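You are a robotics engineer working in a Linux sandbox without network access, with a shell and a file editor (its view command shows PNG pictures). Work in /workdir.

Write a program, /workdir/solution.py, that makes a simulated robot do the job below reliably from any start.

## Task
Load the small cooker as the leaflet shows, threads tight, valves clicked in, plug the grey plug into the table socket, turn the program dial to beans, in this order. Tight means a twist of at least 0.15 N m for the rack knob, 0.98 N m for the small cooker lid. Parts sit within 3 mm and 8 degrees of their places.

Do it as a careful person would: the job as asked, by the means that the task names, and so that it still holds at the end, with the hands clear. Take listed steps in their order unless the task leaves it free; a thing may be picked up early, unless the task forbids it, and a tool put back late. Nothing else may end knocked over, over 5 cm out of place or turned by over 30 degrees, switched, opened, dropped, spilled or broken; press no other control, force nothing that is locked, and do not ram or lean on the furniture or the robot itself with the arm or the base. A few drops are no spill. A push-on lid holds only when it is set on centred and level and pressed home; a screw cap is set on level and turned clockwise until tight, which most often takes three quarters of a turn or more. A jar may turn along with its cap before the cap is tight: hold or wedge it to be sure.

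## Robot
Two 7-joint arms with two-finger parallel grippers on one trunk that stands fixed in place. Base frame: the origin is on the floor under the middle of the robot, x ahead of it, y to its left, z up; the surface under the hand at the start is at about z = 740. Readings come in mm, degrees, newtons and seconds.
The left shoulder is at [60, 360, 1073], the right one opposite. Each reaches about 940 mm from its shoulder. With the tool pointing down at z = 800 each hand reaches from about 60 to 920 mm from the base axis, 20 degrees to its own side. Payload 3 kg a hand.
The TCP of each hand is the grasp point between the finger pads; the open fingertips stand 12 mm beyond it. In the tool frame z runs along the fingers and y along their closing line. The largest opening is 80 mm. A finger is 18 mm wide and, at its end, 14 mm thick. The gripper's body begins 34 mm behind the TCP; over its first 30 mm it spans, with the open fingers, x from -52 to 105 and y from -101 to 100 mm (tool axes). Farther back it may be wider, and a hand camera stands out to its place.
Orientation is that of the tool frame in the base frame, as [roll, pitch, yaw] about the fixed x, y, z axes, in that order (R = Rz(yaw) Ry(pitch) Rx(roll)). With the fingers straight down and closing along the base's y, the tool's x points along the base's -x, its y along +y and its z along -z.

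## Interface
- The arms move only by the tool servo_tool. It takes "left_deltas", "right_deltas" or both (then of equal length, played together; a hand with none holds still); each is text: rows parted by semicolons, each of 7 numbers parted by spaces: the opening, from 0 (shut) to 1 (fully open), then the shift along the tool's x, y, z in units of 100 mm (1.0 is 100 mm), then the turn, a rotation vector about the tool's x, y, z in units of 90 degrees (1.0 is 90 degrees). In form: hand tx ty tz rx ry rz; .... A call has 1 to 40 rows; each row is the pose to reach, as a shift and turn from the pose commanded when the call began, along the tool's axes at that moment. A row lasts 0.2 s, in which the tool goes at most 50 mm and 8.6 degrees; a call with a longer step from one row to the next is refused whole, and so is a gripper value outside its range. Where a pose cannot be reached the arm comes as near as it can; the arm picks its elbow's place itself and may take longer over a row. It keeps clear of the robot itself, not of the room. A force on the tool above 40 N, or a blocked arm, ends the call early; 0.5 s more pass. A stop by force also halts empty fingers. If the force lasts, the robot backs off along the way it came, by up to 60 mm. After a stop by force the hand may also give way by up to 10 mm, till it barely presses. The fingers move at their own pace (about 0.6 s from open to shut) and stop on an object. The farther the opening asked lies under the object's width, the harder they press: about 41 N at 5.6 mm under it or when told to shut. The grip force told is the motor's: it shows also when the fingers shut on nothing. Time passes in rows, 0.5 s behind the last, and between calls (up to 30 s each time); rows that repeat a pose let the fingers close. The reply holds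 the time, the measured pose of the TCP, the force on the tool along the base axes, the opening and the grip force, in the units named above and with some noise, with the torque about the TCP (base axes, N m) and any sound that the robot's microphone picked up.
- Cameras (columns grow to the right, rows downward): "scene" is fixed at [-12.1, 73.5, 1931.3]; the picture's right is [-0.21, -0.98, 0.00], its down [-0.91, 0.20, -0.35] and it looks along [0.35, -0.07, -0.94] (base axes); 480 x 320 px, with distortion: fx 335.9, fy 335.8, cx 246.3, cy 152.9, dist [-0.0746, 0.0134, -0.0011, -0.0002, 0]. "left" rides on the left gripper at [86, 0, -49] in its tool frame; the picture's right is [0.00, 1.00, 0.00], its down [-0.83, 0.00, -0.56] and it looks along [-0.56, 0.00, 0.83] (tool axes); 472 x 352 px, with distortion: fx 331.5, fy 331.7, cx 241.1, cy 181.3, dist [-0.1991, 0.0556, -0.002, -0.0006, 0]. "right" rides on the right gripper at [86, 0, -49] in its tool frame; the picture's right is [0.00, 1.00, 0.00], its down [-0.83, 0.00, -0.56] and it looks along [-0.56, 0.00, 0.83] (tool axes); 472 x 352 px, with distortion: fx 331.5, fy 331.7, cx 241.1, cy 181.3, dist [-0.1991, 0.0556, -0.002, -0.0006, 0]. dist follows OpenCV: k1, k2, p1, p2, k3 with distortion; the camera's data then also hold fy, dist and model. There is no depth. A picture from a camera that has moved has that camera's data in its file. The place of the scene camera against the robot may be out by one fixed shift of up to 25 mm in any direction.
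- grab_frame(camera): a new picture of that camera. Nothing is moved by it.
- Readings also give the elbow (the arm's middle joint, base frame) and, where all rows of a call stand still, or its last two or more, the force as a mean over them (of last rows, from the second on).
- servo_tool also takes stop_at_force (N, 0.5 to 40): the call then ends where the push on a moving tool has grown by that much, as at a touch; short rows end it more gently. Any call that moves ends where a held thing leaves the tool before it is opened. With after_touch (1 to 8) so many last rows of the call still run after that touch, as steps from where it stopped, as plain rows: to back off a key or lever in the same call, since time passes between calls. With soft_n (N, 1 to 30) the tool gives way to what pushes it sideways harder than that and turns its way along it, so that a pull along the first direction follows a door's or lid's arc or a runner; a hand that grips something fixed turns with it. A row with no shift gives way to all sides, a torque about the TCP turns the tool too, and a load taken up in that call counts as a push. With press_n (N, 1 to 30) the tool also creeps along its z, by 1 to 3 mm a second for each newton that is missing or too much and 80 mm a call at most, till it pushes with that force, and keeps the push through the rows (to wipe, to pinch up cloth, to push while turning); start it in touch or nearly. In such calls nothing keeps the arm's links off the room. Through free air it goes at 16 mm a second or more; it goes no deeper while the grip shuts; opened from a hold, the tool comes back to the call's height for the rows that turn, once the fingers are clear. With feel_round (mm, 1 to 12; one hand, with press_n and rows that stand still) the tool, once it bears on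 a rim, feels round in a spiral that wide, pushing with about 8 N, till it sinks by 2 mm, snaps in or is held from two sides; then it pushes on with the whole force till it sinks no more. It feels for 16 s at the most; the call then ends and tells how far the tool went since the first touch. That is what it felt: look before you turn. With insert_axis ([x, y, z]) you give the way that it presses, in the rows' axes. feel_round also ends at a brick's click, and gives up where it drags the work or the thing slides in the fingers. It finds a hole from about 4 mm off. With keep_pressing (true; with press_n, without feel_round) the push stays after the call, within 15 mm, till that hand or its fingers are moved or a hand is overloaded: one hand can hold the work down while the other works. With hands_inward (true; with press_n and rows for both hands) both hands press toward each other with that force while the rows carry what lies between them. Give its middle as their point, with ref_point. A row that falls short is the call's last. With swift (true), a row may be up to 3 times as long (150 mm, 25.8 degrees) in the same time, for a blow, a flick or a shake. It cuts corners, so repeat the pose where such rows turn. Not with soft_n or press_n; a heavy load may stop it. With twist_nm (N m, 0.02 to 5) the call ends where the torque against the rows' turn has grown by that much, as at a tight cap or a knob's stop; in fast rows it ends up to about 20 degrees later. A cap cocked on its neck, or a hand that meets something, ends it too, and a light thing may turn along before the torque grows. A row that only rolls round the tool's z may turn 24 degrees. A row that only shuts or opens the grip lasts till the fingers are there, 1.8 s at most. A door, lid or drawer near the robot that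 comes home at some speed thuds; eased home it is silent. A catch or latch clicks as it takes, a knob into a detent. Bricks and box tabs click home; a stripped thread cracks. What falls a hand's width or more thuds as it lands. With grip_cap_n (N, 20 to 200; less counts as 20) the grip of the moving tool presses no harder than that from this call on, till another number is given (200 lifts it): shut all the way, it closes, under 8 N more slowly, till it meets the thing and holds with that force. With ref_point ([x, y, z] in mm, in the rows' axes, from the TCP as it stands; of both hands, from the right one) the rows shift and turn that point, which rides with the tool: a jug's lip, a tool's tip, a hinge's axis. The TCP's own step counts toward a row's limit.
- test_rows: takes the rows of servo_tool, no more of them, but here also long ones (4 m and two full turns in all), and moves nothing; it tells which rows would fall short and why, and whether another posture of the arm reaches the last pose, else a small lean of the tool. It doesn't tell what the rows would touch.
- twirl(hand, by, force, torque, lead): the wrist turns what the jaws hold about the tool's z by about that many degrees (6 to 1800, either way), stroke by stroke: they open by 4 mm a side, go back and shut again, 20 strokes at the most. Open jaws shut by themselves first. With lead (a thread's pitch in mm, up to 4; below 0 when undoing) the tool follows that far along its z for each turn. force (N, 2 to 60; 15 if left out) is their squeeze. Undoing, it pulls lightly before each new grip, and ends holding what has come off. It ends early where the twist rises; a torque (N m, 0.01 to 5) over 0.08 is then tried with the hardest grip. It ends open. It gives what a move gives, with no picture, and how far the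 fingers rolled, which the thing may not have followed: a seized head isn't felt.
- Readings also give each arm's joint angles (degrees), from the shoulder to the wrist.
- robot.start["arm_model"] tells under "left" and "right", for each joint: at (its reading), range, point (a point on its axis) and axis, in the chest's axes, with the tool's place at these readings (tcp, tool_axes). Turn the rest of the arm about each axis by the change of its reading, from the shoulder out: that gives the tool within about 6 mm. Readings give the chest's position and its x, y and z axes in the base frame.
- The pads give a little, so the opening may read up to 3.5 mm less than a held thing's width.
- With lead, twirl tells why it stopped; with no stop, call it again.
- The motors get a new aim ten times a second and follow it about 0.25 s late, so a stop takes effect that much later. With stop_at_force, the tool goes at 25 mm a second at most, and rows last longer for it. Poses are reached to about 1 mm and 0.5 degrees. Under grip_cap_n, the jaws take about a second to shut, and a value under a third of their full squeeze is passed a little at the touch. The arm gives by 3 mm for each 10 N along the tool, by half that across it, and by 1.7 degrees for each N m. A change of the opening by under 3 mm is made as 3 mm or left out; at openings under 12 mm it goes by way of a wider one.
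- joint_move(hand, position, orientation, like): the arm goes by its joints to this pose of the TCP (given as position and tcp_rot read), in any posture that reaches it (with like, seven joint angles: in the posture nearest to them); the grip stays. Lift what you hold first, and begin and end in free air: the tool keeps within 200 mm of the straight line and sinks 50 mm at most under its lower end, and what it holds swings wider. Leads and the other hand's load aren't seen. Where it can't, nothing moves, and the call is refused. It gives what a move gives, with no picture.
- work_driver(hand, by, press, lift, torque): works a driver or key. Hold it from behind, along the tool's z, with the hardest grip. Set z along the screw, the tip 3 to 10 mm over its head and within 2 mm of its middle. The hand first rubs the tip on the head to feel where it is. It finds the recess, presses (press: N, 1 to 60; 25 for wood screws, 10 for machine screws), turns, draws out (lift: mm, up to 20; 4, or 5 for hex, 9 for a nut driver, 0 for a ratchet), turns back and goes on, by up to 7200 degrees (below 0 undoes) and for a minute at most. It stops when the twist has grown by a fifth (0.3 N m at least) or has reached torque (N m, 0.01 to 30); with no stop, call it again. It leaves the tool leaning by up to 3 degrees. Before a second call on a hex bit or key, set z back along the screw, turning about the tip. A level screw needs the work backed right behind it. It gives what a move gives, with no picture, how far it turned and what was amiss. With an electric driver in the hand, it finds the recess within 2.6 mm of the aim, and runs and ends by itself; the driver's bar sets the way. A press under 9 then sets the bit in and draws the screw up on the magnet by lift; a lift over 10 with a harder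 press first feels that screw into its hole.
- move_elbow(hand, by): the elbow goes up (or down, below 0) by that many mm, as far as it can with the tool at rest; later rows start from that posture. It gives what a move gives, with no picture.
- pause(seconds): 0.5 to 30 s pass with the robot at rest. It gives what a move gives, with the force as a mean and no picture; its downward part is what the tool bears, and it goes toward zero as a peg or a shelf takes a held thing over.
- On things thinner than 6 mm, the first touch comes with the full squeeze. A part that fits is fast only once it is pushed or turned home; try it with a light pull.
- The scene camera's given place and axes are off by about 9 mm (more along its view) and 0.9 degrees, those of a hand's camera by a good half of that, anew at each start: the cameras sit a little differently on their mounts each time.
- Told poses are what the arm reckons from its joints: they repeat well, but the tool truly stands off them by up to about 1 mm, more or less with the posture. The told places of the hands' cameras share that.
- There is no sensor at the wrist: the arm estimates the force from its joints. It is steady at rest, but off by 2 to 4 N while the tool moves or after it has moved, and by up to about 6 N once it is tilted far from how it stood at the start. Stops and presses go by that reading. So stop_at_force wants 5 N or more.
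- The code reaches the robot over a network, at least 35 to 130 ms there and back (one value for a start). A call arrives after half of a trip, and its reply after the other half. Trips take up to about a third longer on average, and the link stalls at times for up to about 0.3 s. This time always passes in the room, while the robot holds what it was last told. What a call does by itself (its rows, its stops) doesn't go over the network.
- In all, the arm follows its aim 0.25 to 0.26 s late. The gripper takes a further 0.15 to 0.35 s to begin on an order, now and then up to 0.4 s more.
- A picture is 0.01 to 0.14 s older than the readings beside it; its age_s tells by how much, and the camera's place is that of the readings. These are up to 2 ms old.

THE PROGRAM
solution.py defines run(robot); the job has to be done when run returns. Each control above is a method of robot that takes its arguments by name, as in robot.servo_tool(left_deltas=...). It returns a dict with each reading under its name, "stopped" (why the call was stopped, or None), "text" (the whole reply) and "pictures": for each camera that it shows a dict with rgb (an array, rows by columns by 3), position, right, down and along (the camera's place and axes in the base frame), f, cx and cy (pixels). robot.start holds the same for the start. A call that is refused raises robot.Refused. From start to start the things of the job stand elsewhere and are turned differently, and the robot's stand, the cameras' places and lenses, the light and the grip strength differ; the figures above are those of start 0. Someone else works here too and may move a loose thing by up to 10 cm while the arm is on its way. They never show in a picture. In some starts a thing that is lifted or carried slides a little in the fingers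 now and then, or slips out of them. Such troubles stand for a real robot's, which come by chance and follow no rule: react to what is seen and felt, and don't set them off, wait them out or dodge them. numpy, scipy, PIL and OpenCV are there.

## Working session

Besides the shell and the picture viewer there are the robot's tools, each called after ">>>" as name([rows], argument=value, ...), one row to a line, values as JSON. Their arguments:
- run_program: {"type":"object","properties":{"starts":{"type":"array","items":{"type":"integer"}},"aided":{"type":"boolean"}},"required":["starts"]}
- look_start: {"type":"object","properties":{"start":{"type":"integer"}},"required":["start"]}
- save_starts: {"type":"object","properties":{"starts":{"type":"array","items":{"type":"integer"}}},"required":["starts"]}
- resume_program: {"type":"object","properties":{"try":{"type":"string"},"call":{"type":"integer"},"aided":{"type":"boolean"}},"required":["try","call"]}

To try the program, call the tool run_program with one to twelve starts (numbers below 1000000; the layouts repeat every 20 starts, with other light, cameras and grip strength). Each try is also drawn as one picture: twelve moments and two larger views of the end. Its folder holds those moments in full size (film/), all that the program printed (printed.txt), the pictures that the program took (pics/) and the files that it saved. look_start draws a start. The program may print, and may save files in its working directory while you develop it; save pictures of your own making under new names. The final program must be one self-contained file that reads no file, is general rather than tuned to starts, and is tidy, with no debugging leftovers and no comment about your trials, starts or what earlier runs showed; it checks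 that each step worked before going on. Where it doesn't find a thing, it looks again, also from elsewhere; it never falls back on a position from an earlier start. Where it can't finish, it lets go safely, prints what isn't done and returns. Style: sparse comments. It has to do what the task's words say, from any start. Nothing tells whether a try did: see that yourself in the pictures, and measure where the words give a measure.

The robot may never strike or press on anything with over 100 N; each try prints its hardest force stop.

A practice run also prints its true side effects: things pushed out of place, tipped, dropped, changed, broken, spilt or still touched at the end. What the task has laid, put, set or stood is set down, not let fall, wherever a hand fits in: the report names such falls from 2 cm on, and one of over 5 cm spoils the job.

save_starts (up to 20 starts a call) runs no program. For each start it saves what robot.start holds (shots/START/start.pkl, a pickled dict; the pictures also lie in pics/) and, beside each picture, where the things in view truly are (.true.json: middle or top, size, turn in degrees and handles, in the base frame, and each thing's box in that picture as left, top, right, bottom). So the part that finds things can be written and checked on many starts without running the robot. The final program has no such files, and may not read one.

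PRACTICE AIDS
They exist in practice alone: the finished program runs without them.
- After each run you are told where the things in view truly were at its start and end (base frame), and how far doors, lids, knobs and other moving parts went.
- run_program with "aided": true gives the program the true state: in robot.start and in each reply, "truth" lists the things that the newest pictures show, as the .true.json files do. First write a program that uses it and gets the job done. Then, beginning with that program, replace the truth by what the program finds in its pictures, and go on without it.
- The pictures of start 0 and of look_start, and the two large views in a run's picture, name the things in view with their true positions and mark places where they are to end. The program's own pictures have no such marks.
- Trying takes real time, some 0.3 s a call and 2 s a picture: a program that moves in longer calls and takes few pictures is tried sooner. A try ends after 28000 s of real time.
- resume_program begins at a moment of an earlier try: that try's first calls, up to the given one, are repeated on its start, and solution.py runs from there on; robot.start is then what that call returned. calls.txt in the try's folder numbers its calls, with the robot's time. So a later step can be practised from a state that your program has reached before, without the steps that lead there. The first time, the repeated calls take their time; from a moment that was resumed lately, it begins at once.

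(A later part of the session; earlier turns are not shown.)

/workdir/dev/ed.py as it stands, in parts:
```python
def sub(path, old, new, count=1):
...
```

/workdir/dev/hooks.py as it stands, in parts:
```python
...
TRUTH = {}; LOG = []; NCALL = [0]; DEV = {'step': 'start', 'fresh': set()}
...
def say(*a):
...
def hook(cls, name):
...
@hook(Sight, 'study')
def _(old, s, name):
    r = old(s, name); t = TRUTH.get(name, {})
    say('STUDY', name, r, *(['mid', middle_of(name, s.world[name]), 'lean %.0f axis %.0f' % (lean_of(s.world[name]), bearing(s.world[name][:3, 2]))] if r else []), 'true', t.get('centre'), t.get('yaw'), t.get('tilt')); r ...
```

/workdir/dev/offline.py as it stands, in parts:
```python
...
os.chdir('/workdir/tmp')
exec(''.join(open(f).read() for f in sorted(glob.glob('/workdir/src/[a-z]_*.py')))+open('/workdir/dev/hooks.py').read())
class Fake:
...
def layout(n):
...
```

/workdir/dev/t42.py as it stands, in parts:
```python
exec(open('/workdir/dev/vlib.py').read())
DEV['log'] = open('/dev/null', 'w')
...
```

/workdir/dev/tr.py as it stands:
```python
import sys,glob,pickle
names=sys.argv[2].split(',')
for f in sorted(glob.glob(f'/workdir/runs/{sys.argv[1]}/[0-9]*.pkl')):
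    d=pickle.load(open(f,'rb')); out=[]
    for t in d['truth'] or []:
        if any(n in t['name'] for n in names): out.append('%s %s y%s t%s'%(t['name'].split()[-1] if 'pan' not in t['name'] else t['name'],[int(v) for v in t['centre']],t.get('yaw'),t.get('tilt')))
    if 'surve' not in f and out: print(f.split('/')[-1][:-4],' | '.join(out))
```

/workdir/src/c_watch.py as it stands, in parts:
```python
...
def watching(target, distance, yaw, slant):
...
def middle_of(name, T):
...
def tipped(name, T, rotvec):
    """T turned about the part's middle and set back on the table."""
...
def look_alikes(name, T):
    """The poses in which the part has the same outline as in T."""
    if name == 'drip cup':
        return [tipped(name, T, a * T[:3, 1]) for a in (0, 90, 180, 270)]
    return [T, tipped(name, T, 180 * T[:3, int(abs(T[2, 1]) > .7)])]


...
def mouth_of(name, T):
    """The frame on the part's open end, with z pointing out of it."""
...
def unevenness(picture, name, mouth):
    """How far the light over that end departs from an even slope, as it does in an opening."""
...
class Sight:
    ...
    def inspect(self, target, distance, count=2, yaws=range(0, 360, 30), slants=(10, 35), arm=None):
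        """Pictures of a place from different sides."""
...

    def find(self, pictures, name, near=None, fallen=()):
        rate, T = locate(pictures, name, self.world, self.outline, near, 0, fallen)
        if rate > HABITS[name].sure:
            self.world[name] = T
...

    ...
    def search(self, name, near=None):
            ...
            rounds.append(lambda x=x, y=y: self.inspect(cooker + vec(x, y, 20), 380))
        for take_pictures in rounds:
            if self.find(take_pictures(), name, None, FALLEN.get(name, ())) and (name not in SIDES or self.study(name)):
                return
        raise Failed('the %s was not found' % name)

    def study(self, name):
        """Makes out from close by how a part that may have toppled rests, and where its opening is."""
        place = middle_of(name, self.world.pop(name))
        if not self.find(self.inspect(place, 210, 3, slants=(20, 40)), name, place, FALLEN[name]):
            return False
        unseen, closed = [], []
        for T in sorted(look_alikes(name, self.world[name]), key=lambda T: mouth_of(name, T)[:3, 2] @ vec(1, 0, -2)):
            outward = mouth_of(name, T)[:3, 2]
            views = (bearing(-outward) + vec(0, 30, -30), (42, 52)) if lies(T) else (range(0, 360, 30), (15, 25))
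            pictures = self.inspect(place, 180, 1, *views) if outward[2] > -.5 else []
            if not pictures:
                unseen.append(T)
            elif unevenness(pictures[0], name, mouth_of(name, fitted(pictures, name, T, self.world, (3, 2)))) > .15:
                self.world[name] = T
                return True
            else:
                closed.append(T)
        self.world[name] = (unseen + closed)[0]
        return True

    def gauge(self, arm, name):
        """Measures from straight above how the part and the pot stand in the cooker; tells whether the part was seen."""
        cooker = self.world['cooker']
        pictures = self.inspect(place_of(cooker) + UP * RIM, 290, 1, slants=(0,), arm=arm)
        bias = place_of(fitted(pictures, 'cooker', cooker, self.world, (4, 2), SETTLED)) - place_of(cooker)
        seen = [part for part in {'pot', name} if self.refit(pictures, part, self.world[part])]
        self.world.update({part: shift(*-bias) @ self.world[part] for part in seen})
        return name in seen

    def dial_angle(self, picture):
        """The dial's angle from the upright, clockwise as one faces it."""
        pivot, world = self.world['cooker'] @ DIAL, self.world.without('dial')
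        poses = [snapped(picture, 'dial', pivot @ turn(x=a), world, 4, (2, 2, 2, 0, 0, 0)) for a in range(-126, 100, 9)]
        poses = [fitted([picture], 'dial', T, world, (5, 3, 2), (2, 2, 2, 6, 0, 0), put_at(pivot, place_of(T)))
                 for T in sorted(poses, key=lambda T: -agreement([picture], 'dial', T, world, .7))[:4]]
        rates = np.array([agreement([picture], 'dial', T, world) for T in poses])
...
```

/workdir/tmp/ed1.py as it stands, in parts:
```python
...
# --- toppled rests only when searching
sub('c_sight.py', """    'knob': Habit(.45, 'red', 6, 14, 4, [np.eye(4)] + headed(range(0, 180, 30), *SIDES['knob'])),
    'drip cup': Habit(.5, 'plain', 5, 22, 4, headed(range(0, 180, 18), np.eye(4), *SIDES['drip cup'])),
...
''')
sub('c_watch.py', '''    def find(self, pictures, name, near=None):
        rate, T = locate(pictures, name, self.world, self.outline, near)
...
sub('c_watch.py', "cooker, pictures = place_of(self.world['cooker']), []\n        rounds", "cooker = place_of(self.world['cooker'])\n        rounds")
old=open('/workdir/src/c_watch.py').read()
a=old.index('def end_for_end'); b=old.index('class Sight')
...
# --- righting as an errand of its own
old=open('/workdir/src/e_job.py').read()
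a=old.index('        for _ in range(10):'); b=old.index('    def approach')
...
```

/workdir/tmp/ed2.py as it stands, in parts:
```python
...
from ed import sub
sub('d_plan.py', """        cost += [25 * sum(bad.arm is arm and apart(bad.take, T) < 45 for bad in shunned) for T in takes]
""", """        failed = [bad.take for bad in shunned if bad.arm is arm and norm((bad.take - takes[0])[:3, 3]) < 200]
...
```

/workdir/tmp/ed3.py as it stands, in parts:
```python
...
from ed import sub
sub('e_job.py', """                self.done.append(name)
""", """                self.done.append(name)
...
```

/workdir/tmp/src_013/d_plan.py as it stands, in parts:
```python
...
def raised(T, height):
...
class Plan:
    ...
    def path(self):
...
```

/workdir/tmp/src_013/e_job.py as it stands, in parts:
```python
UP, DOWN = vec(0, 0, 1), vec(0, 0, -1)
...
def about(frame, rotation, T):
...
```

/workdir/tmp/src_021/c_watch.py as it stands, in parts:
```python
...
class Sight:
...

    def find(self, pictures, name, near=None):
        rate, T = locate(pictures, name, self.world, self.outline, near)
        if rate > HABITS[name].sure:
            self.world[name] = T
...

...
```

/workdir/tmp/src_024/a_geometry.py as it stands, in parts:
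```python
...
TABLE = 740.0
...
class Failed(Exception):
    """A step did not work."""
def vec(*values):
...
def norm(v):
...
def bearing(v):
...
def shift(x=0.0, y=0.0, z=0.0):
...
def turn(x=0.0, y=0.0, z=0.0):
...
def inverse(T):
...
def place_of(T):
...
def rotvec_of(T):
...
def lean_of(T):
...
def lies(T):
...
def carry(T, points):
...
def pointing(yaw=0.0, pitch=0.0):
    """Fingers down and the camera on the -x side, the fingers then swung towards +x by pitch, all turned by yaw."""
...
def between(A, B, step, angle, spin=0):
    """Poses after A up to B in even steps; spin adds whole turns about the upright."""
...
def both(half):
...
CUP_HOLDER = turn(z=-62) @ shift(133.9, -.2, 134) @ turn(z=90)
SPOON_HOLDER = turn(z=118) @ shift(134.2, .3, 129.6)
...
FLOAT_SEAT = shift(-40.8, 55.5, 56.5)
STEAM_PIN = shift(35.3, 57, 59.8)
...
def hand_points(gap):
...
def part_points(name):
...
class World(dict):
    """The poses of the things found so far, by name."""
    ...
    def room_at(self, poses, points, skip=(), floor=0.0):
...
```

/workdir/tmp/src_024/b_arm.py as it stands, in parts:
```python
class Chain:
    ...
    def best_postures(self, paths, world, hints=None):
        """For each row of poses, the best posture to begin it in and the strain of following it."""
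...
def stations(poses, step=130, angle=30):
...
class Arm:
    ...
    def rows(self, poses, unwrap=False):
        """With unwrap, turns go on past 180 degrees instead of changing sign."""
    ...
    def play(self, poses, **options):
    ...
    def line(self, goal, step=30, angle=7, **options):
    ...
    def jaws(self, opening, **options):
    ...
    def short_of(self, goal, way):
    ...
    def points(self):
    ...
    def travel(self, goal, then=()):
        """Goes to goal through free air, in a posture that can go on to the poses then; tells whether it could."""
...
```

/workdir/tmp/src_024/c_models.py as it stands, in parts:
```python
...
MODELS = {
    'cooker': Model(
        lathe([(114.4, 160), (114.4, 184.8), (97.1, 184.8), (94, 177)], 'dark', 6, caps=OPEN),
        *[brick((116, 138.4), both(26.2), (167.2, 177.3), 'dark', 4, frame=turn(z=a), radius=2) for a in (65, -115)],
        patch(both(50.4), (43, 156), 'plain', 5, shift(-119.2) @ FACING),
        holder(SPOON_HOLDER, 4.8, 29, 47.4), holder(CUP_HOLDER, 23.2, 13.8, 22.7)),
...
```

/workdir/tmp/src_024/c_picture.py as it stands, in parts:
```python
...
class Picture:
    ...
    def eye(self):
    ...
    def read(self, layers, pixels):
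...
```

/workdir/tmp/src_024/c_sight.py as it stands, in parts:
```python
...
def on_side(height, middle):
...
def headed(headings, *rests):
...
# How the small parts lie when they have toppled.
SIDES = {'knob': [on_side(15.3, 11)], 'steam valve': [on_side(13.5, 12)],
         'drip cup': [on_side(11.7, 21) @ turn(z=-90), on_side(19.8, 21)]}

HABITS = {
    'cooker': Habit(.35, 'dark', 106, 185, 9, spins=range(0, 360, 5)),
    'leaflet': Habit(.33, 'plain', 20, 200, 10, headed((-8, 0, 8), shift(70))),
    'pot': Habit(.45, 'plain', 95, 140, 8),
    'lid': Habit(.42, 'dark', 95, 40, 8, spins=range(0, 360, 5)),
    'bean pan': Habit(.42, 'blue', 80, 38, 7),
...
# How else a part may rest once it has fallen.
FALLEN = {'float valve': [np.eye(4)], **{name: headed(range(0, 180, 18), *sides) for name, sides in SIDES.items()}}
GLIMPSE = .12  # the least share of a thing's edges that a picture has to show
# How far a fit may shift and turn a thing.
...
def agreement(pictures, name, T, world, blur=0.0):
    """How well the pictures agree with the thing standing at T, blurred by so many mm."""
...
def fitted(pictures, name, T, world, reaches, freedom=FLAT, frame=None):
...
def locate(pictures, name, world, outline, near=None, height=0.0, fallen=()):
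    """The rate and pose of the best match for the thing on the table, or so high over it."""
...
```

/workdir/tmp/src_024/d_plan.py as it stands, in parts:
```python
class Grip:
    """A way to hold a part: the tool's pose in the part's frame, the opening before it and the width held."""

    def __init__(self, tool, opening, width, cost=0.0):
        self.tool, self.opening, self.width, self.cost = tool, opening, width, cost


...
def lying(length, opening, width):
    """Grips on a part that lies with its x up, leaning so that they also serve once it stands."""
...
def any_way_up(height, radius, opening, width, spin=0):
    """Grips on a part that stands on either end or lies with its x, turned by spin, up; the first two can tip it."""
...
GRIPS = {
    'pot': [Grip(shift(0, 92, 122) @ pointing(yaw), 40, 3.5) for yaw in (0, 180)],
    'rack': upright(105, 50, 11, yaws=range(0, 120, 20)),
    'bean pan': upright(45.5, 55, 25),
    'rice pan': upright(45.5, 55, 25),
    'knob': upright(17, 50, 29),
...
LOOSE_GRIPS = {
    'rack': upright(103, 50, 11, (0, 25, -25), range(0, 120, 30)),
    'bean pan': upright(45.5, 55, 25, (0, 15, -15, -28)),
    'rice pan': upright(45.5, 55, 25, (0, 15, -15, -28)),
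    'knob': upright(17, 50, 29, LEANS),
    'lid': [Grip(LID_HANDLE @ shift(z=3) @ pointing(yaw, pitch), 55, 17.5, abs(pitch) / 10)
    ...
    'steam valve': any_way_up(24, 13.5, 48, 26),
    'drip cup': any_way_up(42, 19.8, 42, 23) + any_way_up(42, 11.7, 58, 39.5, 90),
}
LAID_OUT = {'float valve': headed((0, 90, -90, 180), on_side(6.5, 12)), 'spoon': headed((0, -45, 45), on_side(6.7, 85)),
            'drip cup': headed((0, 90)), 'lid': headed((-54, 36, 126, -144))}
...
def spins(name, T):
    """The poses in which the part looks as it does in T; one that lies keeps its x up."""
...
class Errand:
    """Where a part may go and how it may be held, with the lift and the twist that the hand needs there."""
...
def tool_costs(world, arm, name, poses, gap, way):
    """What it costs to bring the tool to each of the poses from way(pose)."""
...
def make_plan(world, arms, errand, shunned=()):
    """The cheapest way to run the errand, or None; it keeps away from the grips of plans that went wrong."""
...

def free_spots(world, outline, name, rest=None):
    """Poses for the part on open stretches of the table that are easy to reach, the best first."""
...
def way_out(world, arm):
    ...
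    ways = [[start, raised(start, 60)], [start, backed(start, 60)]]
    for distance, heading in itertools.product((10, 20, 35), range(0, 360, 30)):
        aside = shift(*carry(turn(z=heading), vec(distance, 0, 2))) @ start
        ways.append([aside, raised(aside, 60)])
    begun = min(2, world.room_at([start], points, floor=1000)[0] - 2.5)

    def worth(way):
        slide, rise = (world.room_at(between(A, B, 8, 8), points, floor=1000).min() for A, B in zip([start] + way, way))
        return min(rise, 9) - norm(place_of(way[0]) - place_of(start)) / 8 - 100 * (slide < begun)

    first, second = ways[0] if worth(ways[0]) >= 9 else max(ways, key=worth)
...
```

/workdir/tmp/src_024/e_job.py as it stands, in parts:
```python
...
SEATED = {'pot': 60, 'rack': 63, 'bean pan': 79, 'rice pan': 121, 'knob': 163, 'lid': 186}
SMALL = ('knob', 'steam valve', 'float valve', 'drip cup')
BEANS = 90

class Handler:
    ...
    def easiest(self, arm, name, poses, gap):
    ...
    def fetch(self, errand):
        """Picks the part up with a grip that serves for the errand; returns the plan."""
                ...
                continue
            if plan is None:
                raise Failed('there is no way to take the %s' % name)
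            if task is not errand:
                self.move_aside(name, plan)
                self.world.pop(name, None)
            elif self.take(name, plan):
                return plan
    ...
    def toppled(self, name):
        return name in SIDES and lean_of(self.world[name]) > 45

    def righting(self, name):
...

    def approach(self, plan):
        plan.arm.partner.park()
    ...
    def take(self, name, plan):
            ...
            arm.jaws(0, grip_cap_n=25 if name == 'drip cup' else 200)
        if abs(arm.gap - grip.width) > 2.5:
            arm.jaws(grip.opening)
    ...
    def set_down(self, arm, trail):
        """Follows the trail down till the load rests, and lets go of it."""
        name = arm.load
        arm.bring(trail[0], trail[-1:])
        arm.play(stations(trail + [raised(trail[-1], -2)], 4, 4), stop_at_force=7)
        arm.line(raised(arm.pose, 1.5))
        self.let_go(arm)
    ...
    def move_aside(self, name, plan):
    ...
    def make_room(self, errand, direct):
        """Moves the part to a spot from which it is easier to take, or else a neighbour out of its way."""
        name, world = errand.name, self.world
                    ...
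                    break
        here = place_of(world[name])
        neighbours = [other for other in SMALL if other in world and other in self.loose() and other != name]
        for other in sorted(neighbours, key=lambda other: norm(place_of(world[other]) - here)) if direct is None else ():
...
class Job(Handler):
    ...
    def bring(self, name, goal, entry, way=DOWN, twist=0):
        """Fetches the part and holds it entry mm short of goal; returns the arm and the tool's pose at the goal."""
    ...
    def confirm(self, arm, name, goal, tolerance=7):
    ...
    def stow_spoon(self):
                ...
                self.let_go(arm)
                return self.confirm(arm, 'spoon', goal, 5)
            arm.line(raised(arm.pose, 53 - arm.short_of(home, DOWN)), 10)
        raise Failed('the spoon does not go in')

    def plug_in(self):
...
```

```bash
cd /workdir && export OMP_NUM_THREADS=1 OPENBLAS_NUM_THREADS=1 && python - <<'E'
import sys; sys.path.insert(0,'/workdir/dev')
from ed import sub
# --- sight
sub('c_sight.py', """SIDES = {'knob': [on_side(15.3, 11)], 'steam valve': [on_side(13.5, 12)],
         'drip cup': [on_side(11.7, 21) @ turn(z=-90), on_side(19.8, 21)]}
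""", """SIDES = {'knob': [on_side(15.3, 11)], 'steam valve': [on_side(13.5, 12)], 'float valve': [on_side(6.5, 12)],
         'drip cup': [on_side(11.7, 21) @ turn(z=-90), on_side(19.8, 21)]}
HEADSTAND = shift(z=23.6) @ turn(x=180)
""")
sub('c_sight.py', """FALLEN = {'float valve': [np.eye(4)], **{name: headed(range(0, 180, 18), *sides) for name, sides in SIDES.items()}}
""", """FALLEN = {**{name: headed(range(0, 180, 18), *sides) for name, sides in SIDES.items()}, 'float valve': [np.eye(4), HEADSTAND]}
""")
sub('c_watch.py', """        return [tipped(name, T, a * T[:3, 1]) for a in (0, 90, 180, 270)]
""", """        poses = [tipped(name, T, a * T[:3, 1]) for a in (0, 90, 180, 270)]
        return [T @ turn(z=180 * (T[2, 0] < -.7)) for T in poses]
""")
sub('c_watch.py', """    def find(self, pictures, name, near=None, fallen=()):
        rate, T = locate(pictures, name, self.world, self.outline, near, 0, fallen)
""", """    def find(self, pictures, name, near=None):
        rate, T = locate(pictures, name, self.world, self.outline, near)
""")
s = open('src/c_watch.py').read()
a, b = s.index("        for take_pictures in rounds:"), s.index("    def gauge(")
s = s[:a] + '''        for take_pictures in rounds:
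            rate, guess = locate(take_pictures(), name, self.world, self.outline, None, 0, FALLEN.get(name, ()))
            if rate > .7 * HABITS[name].sure and self.study(name, guess):
                return
        raise Failed('the %s was not found' % name)

    def study(self, name, guess):
        """Makes out from close by whether the thing is where it seems to be, and how it rests."""
        self.world[name], place = guess, middle_of(name, guess)
        pictures = self.inspect(place, 190 + MODELS[name].size, 2 + (name in SIDES), slants=(20, 40))
        del self.world[name]
        rate, T = locate(pictures, name, self.world, self.outline, place, 0, FALLEN.get(name, ()))
        if name in SIDES and rate < .75:
            leaning = propped(pictures, name, guess if T is None else T, self.world)
            if leaning[0] > max(rate, HABITS[name].sure) + .15:
                rate, T = leaning
        if rate > HABITS[name].sure:
            self.world[name] = T
            if name in SIDES and name != 'float valve':
                self.find_mouth(name)
        return name in self.world

    def find_mouth(self, name):
        """Tells the poses with the same outline apart by looking for the part's open end."""
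        place, unseen, closed = middle_of(name, self.world[name]), [], []
        for T in sorted(look_alikes(name, self.world[name]), key=lambda T: mouth_of(name, T)[:3, 2] @ vec(1, 0, -2)):
            outward = mouth_of(name, T)[:3, 2]
            views = (bearing(-outward) + vec(0, 30, -30), (42, 52)) if lies(T) else (range(0, 360, 30), (15, 25))
            pictures = self.inspect(place, 180, 1, *views) if outward[2] > -.5 else []
            if not pictures:
                unseen.append(T)
            elif unevenness(pictures[0], name, mouth_of(name, fitted(pictures, name, T, self.world, (3, 2)))) > .15:
                self.world[name] = T
                return
            else:
                closed.append(T)
        self.world[name] = (unseen + closed)[0]

    def sight_spoon(self, arm, goal):
        """Makes out from the side how the spoon leans in its slot; tells whether it is there."""
        yaws, slot = bearing(goal[:3, 0]) + vec(-105, -90, -75, 75, 90, 105), goal @ shift(z=22)
        pictures = self.inspect(middle_of('spoon', goal), 280, 1, yaws, (25, 35), arm)
        poses = [fitted(pictures, 'spoon', about(slot, turn(y=a), goal), self.world, (6, 3, 2), (1.5, 1.5, 1.5, 2, 2, 2), slot)
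                 for a in (0, -4, 4)]
        rates = [agreement(pictures, 'spoon', T, self.world) for T in poses]
        self.world['spoon'] = poses[np.argmax(rates)]
        return max(rates) > .4

''' + s[b:]
open('src/c_watch.py', 'w').write(s)

# --- plan
sub('d_plan.py', '''    """A way to hold a part: the tool's pose in the part's frame, the opening before it and the width held."""

    def __init__(self, tool, opening, width, cost=0.0):
        self.tool, self.opening, self.width, self.cost = tool, opening, width, cost
''', '''    """A way to hold a part: the tool's pose in the part's frame, the opening before it and the width held, give or
    take play."""

    def __init__(self, tool, opening, width, cost=0.0, play=2.5):
        self.tool, self.opening, self.width, self.cost, self.play = tool, opening, width, cost, play
''')
sub('d_plan.py', """    'drip cup': any_way_up(42, 19.8, 42, 23) +""", """    'float valve': [Grip(HEADSTAND @ grip.tool, 32, 12) for grip in lying(17.5, 32, 12)],
    'drip cup': any_way_up(42, 19.8, 42, 23) +""")
sub('d_plan.py', """on_side(6.5, 12)), 'spoon'""", """*SIDES['float valve']), 'spoon'""")
sub('d_plan.py', '''def free_spots(''', '''def makeshift_grips(world, arms, name):
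    """The easiest of many grips from above, for a part that lies awkwardly and only has to come free."""
    T, rated = world[name], []
    for yaw in range(0, 360, 15):
        frame = shift(*middle_of(name, T)[:2]) @ turn(z=yaw + bearing(T[:3, 2 * lies(T)]))
        x, y, z = carry(inverse(frame) @ T, MODELS[name].points).T
        for along in np.linspace(x.min() + 5, x.max() - 5, 5):
            held, near = (np.abs(x - along) < reach for reach in (7, 12))
            width = np.ptp(y[held])
            if np.ptp(y[near]) - 1 < width < 45:
                tools = [frame @ shift(along, y[held].min() + width / 2, max(TABLE + 14.5 + abs(pitch) / 18, z[held].max() - 12))
                         @ pointing(0, pitch) for pitch in (0, 15, 30, -20, -35, -50)]
                costs = np.min([tool_costs(world, arm, name, tools, width + 12, backed) for arm in arms], 0)
                grip = Grip(inverse(T) @ tools[costs.argmin()], width + 12, width, abs(along) / 4 + width / 5, width * .6)
                rated.append((costs.min() + grip.cost, grip))
    return [grip for cost, grip in sorted(rated, key=lambda pair: pair[0])[:8] if cost < 1000]


def free_spots(''')
sub('d_plan.py', """(10, 20, 35), range(0, 360, 30)""", """(10, 20, 35, 50), range(0, 360, 30)""")
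sub('d_plan.py', """        slide, rise = (world.room_at(between(A, B, 8, 8), points, floor=1000).min() for A, B in zip([start] + way, way))
        return min(rise, 9) - norm(""", """        slide, rise = (world.room_at(between(A, B, 8, 8), points, floor=1000).min() for A, B in zip([start] + way, way))
        rise = min(rise, stand.room_at(between(*way, 8, 8), points, floor=1000).min() - 16)
        return min(rise, 9) - norm(""")
sub('d_plan.py', """    begun = min(2, world.room_at([start], points, floor=1000)[0] - 2.5)
""", """    begun = min(2, world.room_at([start], points, floor=1000)[0] - 2.5)
    stand = World(leaflet=world['leaflet'])  # its place is known less well, so it gets a wider berth
""")

# --- job
sub('e_job.py', """SMALL = ('knob', 'steam valve', 'float valve', 'drip cup')
""", "")
sub('e_job.py', """            if plan is None:
                raise Failed('there is no way to take the %s' % name)
            if task is not errand:
                self.move_aside(name, plan)
                self.world.pop(name, None)
""", """            if plan is None or task is not errand:
                self.move_aside(name, plan or self.plucking(name))
                self.world.pop(name, None)
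""")
sub('e_job.py', """        return name in SIDES and lean_of(self.world[name]) > 45
""", """        return name in SIDES and lean_of(self.world[name]) > (135 if name == 'float valve' else 45)
""")
sub('e_job.py', '''    def approach(self, plan):''', '''    def plucking(self, name):
        """The plan that takes a part in whatever way it can be had and puts it on an open spot as it is."""
        T, plan = tipped(name, self.world[name], vec(0, 0, 0)), None
        if name in LOOSE_GRIPS:
            spots = free_spots(self.world, self.sight.outline, name, shift(*-middle_of(name, T)[:2], -TABLE) @ T)
            plan = make_plan(self.world, self.arms, Errand(name, spots, makeshift_grips(self.world, self.arms, name)), self.shunned)
        if plan is None:
            raise Failed('there is no way to take the %s' % name)
        return plan

    def approach(self, plan):''')
sub('e_job.py', "abs(arm.gap - grip.width) > 2.5", "abs(arm.gap - grip.width) > grip.play")
sub('e_job.py', """        name = arm.load
        arm.bring(trail[0], trail[-1:])
        arm.play(stations(trail + [raised(trail[-1], -2)], 4, 4), stop_at_force=7)
""", """        name, rows = arm.load, stations(trail + [raised(trail[-1], -2)], 4, 4)
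        aloft = sum(T[2, 3] > trail[-1][2, 3] + 12 for T in rows)
        arm.bring(trail[0], trail[-1:])
        if not aloft or not arm.play(rows[:aloft], stop_at_force=20)['stopped']:
            arm.play(rows[aloft:], stop_at_force=7)
""")
s = open('src/e_job.py').read()
a, b = s.index("        here = place_of(world[name])\n"), s.index("        return False\n\n    def recover")
s = s[:a] + s[b:]
open('src/e_job.py', 'w').write(s)
sub('e_job.py', '''to a spot from which it is easier to take, or else a neighbour out of its way."""''', '''to a spot from which it is easier to take; tells whether there was a way."""''')
sub('e_job.py', """                return self.confirm(arm, 'spoon', goal, 5)
            arm.line(raised(arm.pose, 53 - arm.short_of(home, DOWN)), 10)
        raise Failed('the spoon does not go in')
""", '''                return self.stand_spoon(arm, goal)
            arm.line(raised(arm.pose, 53 - arm.short_of(home, DOWN)), 10)
        raise Failed('the spoon does not go in')

    def stand_spoon(self, arm, goal):
        """The slot is so wide that the spoon may lean in it; a pinch across its flat faces stands it up."""
        pinches = [goal @ shift(z=158) @ pointing(yaw, pitch) for yaw in both(90) for pitch in (-60, -45, -30, 30, 45, 60)]
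        pinch = self.easiest(arm, 'spoon', pinches, 50)
        for tries in range(4):
            if not self.sight.sight_spoon(arm, goal):
                return self.confirm(arm, 'spoon', goal, 5)
            lean, arm.opening = rotvec_of(inverse(goal) @ self.world['spoon'])[1], 50
            pinch = shift(*goal[:3, 0] * -np.sign(lean) * .7) @ pinch
            if abs(lean) < 1.8 or tries == 3 or not arm.travel(raised(pinch, 45), [pinch]):
                return
            arm.line(pinch, 5, stop_at_force=9)
            arm.jaws(0, grip_cap_n=20)
            arm.jaws(50)
            arm.line(raised(pinch, 60), 15)
''')
s = open('dev/hooks.py').read()
s = s.replace("""def _(old, s, name):
    r = old(s, name); t = TRUTH.get(name, {})""", """def _(old, s, name, guess):
    r = old(s, name, guess); t = TRUTH.get(name, {})""")
s += """@hook(Sight, 'sight_spoon')
def _(old, s, arm, goal):
    r = old(s, arm, goal); t = TRUTH.get('spoon')
    say('   SPOON', r, 'lean %.1f' % rotvec_of(inverse(goal) @ s.world['spoon'])[1], carry(inverse(goal), middle_of('spoon', s.world['spoon'])), 'true', *([carry(inverse(goal), vec(*t['centre'])), t['tilt']] if t else [])); return r
_propped = propped
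def propped(*a):
    r = _propped(*a); say('   PROPPED %.2f lean %.0f' % (r[0], lean_of(r[1]))); return r
@hook(Handler, 'plucking')
def _(old, s, name):
    say('PLUCK', name); return old(s, name)
"""
open('dev/hooks.py', 'w').write(s)
E
dev/build.sh dev/hooks.py; grep -n "SMALL\|\.find(" src/*.py
```

```text
2228 solution.py
src/c_watch.py:109:        if not self.find(pictures, 'leaflet', place_of(self.world['cooker'] @ shift(220))):
src/c_watch.py:111:        found = ['cooker'] + [name for name in list(HABITS)[2:] if self.find(pictures, name)]
src/c_watch.py:143:        if not self.refit(pictures, name, T) and not self.find(pictures, name, middle_of(name, T)):
src/c_watch.py:155:                self.find(pictures, name, place)
```

```bash
cd /workdir && export OMP_NUM_THREADS=1 OPENBLAS_NUM_THREADS=1 && cat > dev/t43.py <<'E'
exec(open('/workdir/dev/offline.py').read())
DEV['log'] = open('/dev/null', 'w')
for n in range(20):
    w, arms = layout(n); c = w['cooker']; w = World(cooker=c, leaflet=w['leaflet'], robot=np.eye(4), lid=c @ shift(z=186) @ turn(z=-90))
    w['steam valve'] = w['lid'] @ STEAM_PIN @ shift(z=-11.8); w['float valve'] = w['lid'] @ FLOAT_SEAT @ shift(z=-10.5)
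    goal = c @ SPOON_HOLDER @ shift(z=-45); out = []
    opts = [(yaw, pitch) for yaw in both(90) for pitch in (-60, -45, -30, 30, 45, 60)]
    for arm in arms:
        P = [goal @ shift(z=158) @ pointing(*o) for o in opts]
        costs = tool_costs(w, arm, 'spoon', P, 50, raised); i = costs.argmin()
        views = np.array([watching(middle_of('spoon', goal), 280, yaw, slant) for yaw in bearing(goal[:3, 0]) + vec(-105, -90, -75, 75, 90, 105) for slant in (25, 35)])
        vc = arm.chain.best_postures(views[:, None], w)[1] + 1000 * (w.room_at(views, hand_points(80)) < 20)
        out.append('%s %s c%.0f room %.0f view %.0f' % (arm.side[0], opts[i], costs[i], w.room_at([P[i]], hand_points(50))[0], vc.min()))
    print(n, place_of(c)[:2], *out, sep='  ')
E
python dev/t43.py
```

```text
0  [490.  26.]  l (90, -60) c7 room 3 view 0  r (90, -60) c10 room 3 view 0
1  [540. -24.]  l (90, -60) c6 room 3 view 0  r (90, -60) c8 room 3 view 0
2  [590. -74.]  l (90, -60) c6 room 3 view 0  r (90, -60) c8 room 3 view 0
3  [ 490. -124.]  l (90, -60) c6 room 3 view 0  r (90, -60) c7 room 3 view 0
4  [540. -24.]  l (90, -60) c6 room 3 view 0  r (90, -60) c8 room 3 view 0
5  [640. -24.]  l (90, -60) c6 room 3 view 0  r (90, -60) c8 room 3 view 0
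6  [540. -24.]  l (90, -60) c6 room 3 view 0  r (90, -60) c8 room 3 view 0
7  [590. -24.]  l (90, -60) c6 room 3 view 0  r (90, -60) c8 room 3 view 0
8  [490. -24.]  l (90, -60) c6 room 3 view 0  r (90, -60) c8 room 3 view 0
9  [490. -74.]  l (90, -60) c6 room 3 view 0  r (90, -60) c7 room 3 view 0
10  [590. -74.]  l (90, -60) c6 room 3 view 0  r (90, -60) c8 room 3 view 0
11  [540. -24.]  l (90, -60) c6 room 3 view 0  r (90, -60) c8 room 3 view 0
12  [640.  26.]  l (90, -60) c6 room 3 view 0  r (90, -60) c10 room 3 view 0
13  [540. -24.]  l (90, -60) c6 room 3 view 0  r (90, -60) c8 room 3 view 0
14  [490. -74.]  l (90, -60) c6 room 3 view 0  r (90, -60) c7 room 3 view 0
15  [540. -24.]  l (90, -60) c6 room 3 view 0  r (90, -60) c8 room 3 view 0
16  [ 590. -124.]  l (90, -60) c6 room 3 view 0  r (90, -60) c8 room 3 view 0
17  [540.  26.]  l (90, -60) c6 room 3 view 0  r (90, -60) c10 room 3 view 0
18  [540. -24.]  l (90, -60) c6 room 3 view 0  r (90, -60) c8 room 3 view 0
19  [590.  26.]  l (90, -60) c6 room 3 view 0  r (90, -60) c10 room 3 view 0
```

```bash
cd /workdir && export OMP_NUM_THREADS=1 OPENBLAS_NUM_THREADS=1 && cat > dev/t44.py <<'E'
exec(open('/workdir/dev/offline.py').read())
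DEV['log'] = open('/dev/null', 'w')
seed = int(sys.argv[1]); rng = np.random.default_rng(seed)
for trial in range(int(sys.argv[2])):
    n = int(rng.integers(20)); w, arms = layout(n); w['robot'] = np.eye(4); c = w['cooker']; C = place_of(c)
    outline = np.array([[-1, 0, C[0] - 310], [1, 0, -C[0] - 387], [0, 1, -C[1] - 592], [0, -1, C[1] - 592]])
    name = rng.choice(['knob', 'steam valve', 'float valve', 'float valve', 'drip cup', 'spoon'])
    for k in ('pot', 'rack', 'bean pan', 'rice pan'): w.pop(k, None)
    lid = c @ shift(z=186) @ turn(z=-90)
    if name != 'knob': w['lid'] = lid; w.pop('knob', None)
    goal, entry = {'knob': (c @ shift(z=163), 18), 'steam valve': (lid @ STEAM_PIN @ shift(z=-8), 14), 'float valve': (lid @ FLOAT_SEAT @ shift(z=-6.5), 12), 'drip cup': (c @ CUP_HOLDER @ shift(z=-20), 28), 'spoon': (c @ SPOON_HOLDER @ shift(z=-45), 53)}[name]
    rests = {'spoon': [on_side(6.7, 85)], 'float valve': [on_side(6.5, 12)] * 3 + [HEADSTAND]}.get(name) or SIDES[name] + [np.eye(4), shift(z=MODELS[name].points[:, 2].max()) @ turn(x=180)]
    while True:
        a, r = rng.uniform(60, 300), rng.uniform(125, 215)
        T = shift(C[0], C[1], TABLE) @ turn(z=a) @ shift(r) @ turn(z=rng.uniform(0, 360)) @ rests[rng.integers(len(rests))]
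        room = w.room_at([T], part_points(name), [name], floor=1000)[0]
        if 1 < room < 45: break
    w[name] = T; notes = []; t0 = time.time()
    class Done(Exception): pass
    class H(Handler):
        def __init__(s): s.world, s.arms, s.done, s.shunned, s.last_seen = w, arms, [], [], {}; s.sight = s; s.outline = outline
        def search(s, name, near): w[name] = s.left
        def move_aside(s, name, p): notes.append('aside %s c%.0f%s' % (p.arm.side[0], p.cost, '*' * (p.grip.play != 2.5))); s.left = w[name] = p.leave @ inverse(p.grip.tool)
        def take(s, name, p): notes.append('TAKE %s c%.0f' % (p.arm.side[0], p.cost)); return True
    try: H().fetch(Errand(name, spins(name, goal), GRIPS[name], entry + 25))
    except Failed as e: notes.append('FAILED')
    print('%2d %-11s az %3.0f r %3.0f room %2.0f lean %3.0f' % (n, name, a, r, room, lean_of(T)), *notes, '%.0fs' % (time.time() - t0), sep=' | ', flush=True)
E
(timeout 500 python dev/t44.py 1 30 > tmp/o1.txt 2>&1 &) ; timeout 500 python dev/t44.py 2 30 > tmp/o2.txt 2>&1; sleep 20; cat tmp/o1.txt tmp/o2.txt
```

```text
retry start there is no way to take the float valve
 9 float valve az 288 r 138 room  9 lean  90 | FAILED | 5s
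 6 spoon       az 139 r 196 room 42 lean  90 | aside l c10 | TAKE l c7 | 1s
 8 knob        az  92 r 161 room 32 lean   0 | aside l c5 | TAKE l c3 | 3s
10 steam valve az 240 r 150 room 23 lean  90 | aside r c5 | TAKE r c3 | 4s
19 drip cup    az 234 r 174 room 45 lean 180 | aside r c5 | aside l c15 | aside l c4 | TAKE r c26 | 7s
14 knob        az 293 r 171 room 42 lean   0 | aside r c81 | TAKE l c5 | 2s
Traceback (most recent call last):
  File "/workdir/dev/t44.py", line 25, in <module>
    try: H().fetch(Errand(name, spins(name, goal), GRIPS[name], entry + 25))
         ~~~~~~~~~^^^^^^^^^^^^^^^^^^^^^^^^^^^^^^^^^^^^^^^^^^^^^^^^^^^^^^^^^^
  File "<string>", line 1595, in fetch
  File "/workdir/dev/t44.py", line 23, in move_aside
    def move_aside(s, name, p): notes.append('aside %s c%.0f%s' % (p.arm.side[0], p.cost, '*' * (p.grip.play != 2.5))); s.left = w[name] = p.leave @ inverse(p.grip.tool)
                                                                                          ~~~~^~~~~~~~~~~~~~~~~~~~~~
TypeError: can't multiply sequence by non-int of type 'numpy.bool'
16 steam valve az 235 r 142 room 13 lean   0 | TAKE r c16 | 1s
11 steam valve az 218 r 176 room  7 lean 180 | aside r c9 | aside r c2 | aside r c22 | TAKE r c5 | 8s
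 8 drip cup    az 161 r 182 room 29 lean   0 | aside l c14 | TAKE r c19 | 4s
17 drip cup    az 282 r 167 room 35 lean   0 | TAKE r c9 | 0s
 2 float valve az 202 r 203 room 18 lean  90 | aside r c18 | TAKE l c26 | 3s
retry start there is no way to take the spoon
 9 spoon       az 107 r 140 room  4 lean  90 | FAILED | 2s
Traceback (most recent call last):
  File "/workdir/dev/t44.py", line 25, in <module>
    try: H().fetch(Errand(name, spins(name, goal), GRIPS[name], entry + 25))
         ~~~~~~~~~^^^^^^^^^^^^^^^^^^^^^^^^^^^^^^^^^^^^^^^^^^^^^^^^^^^^^^^^^^
  File "<string>", line 1595, in fetch
  File "/workdir/dev/t44.py", line 23, in move_aside
    def move_aside(s, name, p): notes.append('aside %s c%.0f%s' % (p.arm.side[0], p.cost, '*' * (p.grip.play != 2.5))); s.left = w[name] = p.leave @ inverse(p.grip.tool)
                                                                                          ~~~~^~~~~~~~~~~~~~~~~~~~~~
TypeError: can't multiply sequence by non-int of type 'numpy.bool'
```

```bash
cd /workdir && export OMP_NUM_THREADS=1 OPENBLAS_NUM_THREADS=1 && sed -i "s/'\*' \* (p.grip.play != 2.5)/'*' * bool(p.grip.play != 2.5)/" dev/t44.py && cat > tmp/a.py <<'E'
exec(open('/workdir/dev/offline.py').read())
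DEV['log'] = open('/dev/null', 'w')
for n in (3, 12):
    w, arms = layout(n); c = w['cooker']; w = World(cooker=c, leaflet=w['leaflet'], robot=np.eye(4), lid=c @ shift(z=186) @ turn(z=-90))
    w['steam valve'] = w['lid'] @ STEAM_PIN @ shift(z=-11.8); w['float valve'] = w['lid'] @ FLOAT_SEAT @ shift(z=-10.5)
    goal = c @ SPOON_HOLDER @ shift(z=-45)
    for back in (0, 6):
      for yaw in both(90):
        for pitch in (-75, -60, -45, -30, -15, 0, 15, 30, 45, 60, 75):
            P = goal @ shift(z=162) @ pointing(yaw, pitch) @ shift(z=-back)
            print(n, back, yaw, pitch, 'room %.0f' % w.room_at([P], hand_points(50))[0], [round(tool_costs(w, arm, 'spoon', [P], 50, raised)[0]) for arm in arms])
E
python tmp/a.py | awk '$6>0'
```

```text
3 0 -90 0 room 2 [8, 8]
3 0 -90 15 room 2 [8, 8]
3 0 -90 30 room 6 [6, 6]
3 0 -90 45 room 6 [5, 5]
3 0 -90 60 room 7 [4, 63]
3 0 -90 75 room 3 [11, 11]
3 0 90 -75 room 3 [7, 9]
3 0 90 -60 room 7 [3, 3]
3 0 90 -45 room 6 [5, 5]
3 0 90 -30 room 6 [6, 6]
3 0 90 -15 room 2 [8, 8]
3 0 90 0 room 2 [8, 8]
3 6 -90 -75 room 1 [1009, 1008]
3 6 -90 -15 room 2 [7, 7]
3 6 -90 0 room 8 [3, 3]
3 6 -90 15 room 8 [3, 3]
3 6 -90 30 room 8 [2, 2]
3 6 -90 45 room 8 [3, 3]
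3 6 -90 60 room 8 [4, 20]
3 6 -90 75 room 5 [10, 9]
3 6 90 -75 room 5 [5, 8]
3 6 90 -60 room 8 [2, 3]
3 6 90 -45 room 8 [2, 2]
3 6 90 -30 room 8 [2, 3]
3 6 90 -15 room 8 [3, 3]
3 6 90 0 room 8 [3, 3]
3 6 90 15 room 2 [7, 7]
3 6 90 75 room 1 [1009, 1008]
12 0 -90 0 room 2 [8, 11]
12 0 -90 15 room 2 [8, 11]
12 0 -90 30 room 6 [6, 9]
12 0 -90 45 room 6 [5, 8]
12 0 -90 60 room 7 [3, 7]
12 0 -90 75 room 3 [9, 14]
12 0 90 -75 room 3 [7, 11]
12 0 90 -60 room 7 [3, 6]
12 0 90 -45 room 6 [4, 8]
12 0 90 -30 room 6 [5, 9]
12 0 90 -15 room 2 [8, 11]
12 0 90 0 room 2 [8, 11]
12 6 -90 -75 room 1 [1008, 1012]
12 6 -90 -15 room 2 [7, 20]
12 6 -90 0 room 8 [3, 6]
12 6 -90 15 room 8 [3, 6]
12 6 -90 30 room 8 [2, 6]
12 6 -90 45 room 8 [2, 6]
12 6 -90 60 room 8 [3, 6]
12 6 -90 75 room 5 [7, 12]
12 6 90 -75 room 5 [5, 10]
12 6 90 -60 room 8 [2, 6]
12 6 90 -45 room 8 [2, 6]
12 6 90 -30 room 8 [2, 6]
12 6 90 -15 room 8 [3, 6]
12 6 90 0 room 8 [3, 6]
12 6 90 15 room 2 [7, 20]
12 6 90 75 room 1 [1008, 1012]
```

```bash
cd /workdir && export OMP_NUM_THREADS=1 OPENBLAS_NUM_THREADS=1 && (timeout 400 python dev/t44.py 1 30 > tmp/o1.txt 2>&1 &) ; timeout 400 python dev/t44.py 2 30 > tmp/o2.txt 2>&1; sleep 30; cat tmp/o1.txt tmp/o2.txt | grep -v "^retry"
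```

```text
 9 float valve az 288 r 138 room  9 lean  90 | FAILED | 5s
 6 spoon       az 139 r 196 room 42 lean  90 | aside l c10 | TAKE l c7 | 1s
 8 knob        az  92 r 161 room 32 lean   0 | aside l c5 | TAKE l c3 | 2s
10 steam valve az 240 r 150 room 23 lean  90 | aside r c5 | TAKE r c3 | 3s
19 drip cup    az 234 r 174 room 45 lean 180 | aside r c5 | aside l c15 | aside l c4 | TAKE r c26 | 7s
14 knob        az 293 r 171 room 42 lean   0 | aside r c81 | TAKE l c5 | 2s
12 float valve az 187 r 166 room 25 lean  90 | aside r c14* | aside r c5 | TAKE l c15 | 12s
12 drip cup    az 182 r 171 room 12 lean  90 | aside r c19* | aside r c3 | TAKE r c9 | 8s
 2 float valve az 253 r 142 room 13 lean  90 | aside r c51 | TAKE r c16 | 1s
17 drip cup    az 270 r 167 room 39 lean 180 | aside r c4 | aside r c20 | TAKE r c10 | 3s
18 knob        az 112 r 183 room  9 lean  90 | aside l c44 | aside l c3 | TAKE l c3 | 4s
19 spoon       az 222 r 208 room 32 lean  90 | aside r c11 | TAKE l c13 | 1s
 9 spoon       az 111 r 200 room  5 lean  90 | aside l c11 | TAKE l c10 | 1s
15 drip cup    az  99 r 159 room 17 lean  90 | aside l c15* | aside l c3 | aside l c3 | TAKE r c18 | 15s
13 drip cup    az 234 r 184 room 45 lean  90 | aside l c8 | aside l c4 | TAKE r c25 | 7s
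17 spoon       az 212 r 198 room  1 lean  90 | FAILED | 1s
19 float valve az  78 r 148 room 26 lean  90 | aside l c11 | TAKE l c13 | 2s
 3 drip cup    az  91 r 159 room 20 lean  90 | aside l c3 | aside l c3 | TAKE r c17 | 5s
13 float valve az 201 r 201 room  8 lean  90 | FAILED | 4s
11 float valve az 168 r 158 room 29 lean  90 | aside l c211 | TAKE l c12 | 2s
 4 float valve az 135 r 153 room 26 lean  90 | aside r c36 | TAKE l c12 | 3s
 2 spoon       az 246 r 196 room  3 lean  90 | aside r c29* | TAKE r c5 | 2s
14 float valve az 177 r 144 room 16 lean  90 | FAILED | 4s
18 float valve az 248 r 152 room 30 lean 180 | aside r c6* | aside r c4* | aside r c4* | aside r c4* | aside r c4* | aside r c4* | aside r c4* | aside r c4* | aside r c4* | aside r c4* | aside r c4* | aside r c4* | FAILED | 223s
10 spoon       az 292 r 161 room 15 lean  90 | aside r c27* | TAKE r c5 | 3s
 2 float valve az 154 r 146 room 19 lean  90 | FAILED | 4s
 7 spoon       az 240 r 165 room 33 lean  90 | FAILED | 2s
16 steam valve az 235 r 142 room 13 lean   0 | TAKE r c16 | 1s
11 steam valve az 218 r 176 room  7 lean 180 | aside r c9 | aside r c2 | aside r c22 | TAKE r c5 | 8s
 8 drip cup    az 161 r 182 room 29 lean   0 | aside l c14 | TAKE r c19 | 4s
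17 drip cup    az 282 r 167 room 35 lean   0 | TAKE r c9 | 0s
 2 float valve az 202 r 203 room 18 lean  90 | aside r c18 | TAKE l c26 | 3s
 9 spoon       az 107 r 140 room  4 lean  90 | FAILED | 2s
15 float valve az 168 r 169 room 41 lean  90 | aside l c16* | TAKE l c10 | 8s
12 float valve az 225 r 175 room 33 lean 180 | aside r c5* | aside r c4* | aside r c4* | aside r c4* | aside r c4* | aside r c4* | aside r c4* | aside r c4* | aside r c4* | aside r c4* | aside r c4* | aside r c4* | FAILED | 217s
 5 float valve az 248 r 126 room  4 lean 180 | FAILED | 9s
 9 knob        az 259 r 135 room  5 lean   0 | FAILED | 4s
19 float valve az 136 r 129 room  3 lean  90 | FAILED | 4s
19 float valve az 186 r 126 room  4 lean 180 | FAILED | 8s
 4 drip cup    az 104 r 166 room 31 lean 180 | aside l c3 | aside l c3 | aside l c4 | TAKE r c20 | 10s
18 spoon       az 205 r 212 room 14 lean  90 | aside l c23 | TAKE l c15 | 2s
```

```bash
cd /workdir && python dev/t36.py 01 02 2>/dev/null | head -5; python dev/t36.py '01?' 020 024 | tail -32; python dev/tr.py 024_start94 "float valve" | awk '{k=$3$4$5$6$7$8; if(k!=p)print; p=k}'
```

```text
0
/011_start1 13 lifts; spoon(#9 lift) from [453, -548, 756] at [474, 103, 1008]
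015_start40 7 lifts; lid(#7 lift) from [335, -295, 825] at [467, 5, 1069]
015_start46 9 lifts; rack(#2 lift) from [376, 214, 845] at [375, 214, 899]
015_start49 9 lifts; rice pan(#5 lift) from [329, 419, 786] at [437, 402, 946]
016_start52 15 lifts; spoon(#13 lift) from [500, -300, 755] at [501, -300, 1096]
016_start54 9 lifts; rack(#2 lift) from [279, 113, 845] at [279, 112, 902]; rice pan(#6 lift) from [519, 388, 786] at [520, 389, 930]
016_start57 15 lifts; rack(#2 lift) from [336, 276, 844] at [336, 276, 899]; bean pan(#4 lift) from [585, 541, 786] at [564, 290, 1027]
017_start57 10 lifts; bean pan(#3 lift) from [585, 542, 786] at [585, 542, 847]
017_start63 15 lifts; spoon(#12 lift) from [304, -643, 756] at [304, -644, 810]; spoon(#13 lift) from [306, -639, 756] at [305, -640, 985]
054_pot valve [222, -72, 747] y3.0 t91
348_float valve [350, -15, 747] y-95.0 t91Traceback (most recent call last):
  File "/workdir/dev/t36.py", line 6, in <module>
    for l in open(d + '/log.txt'):
             ~~~~^^^^^^^^^^^^^^^^
FileNotFoundError: [Errno 2] No such file or directory: '/workdir/runs/018_start61/log.txt'
```

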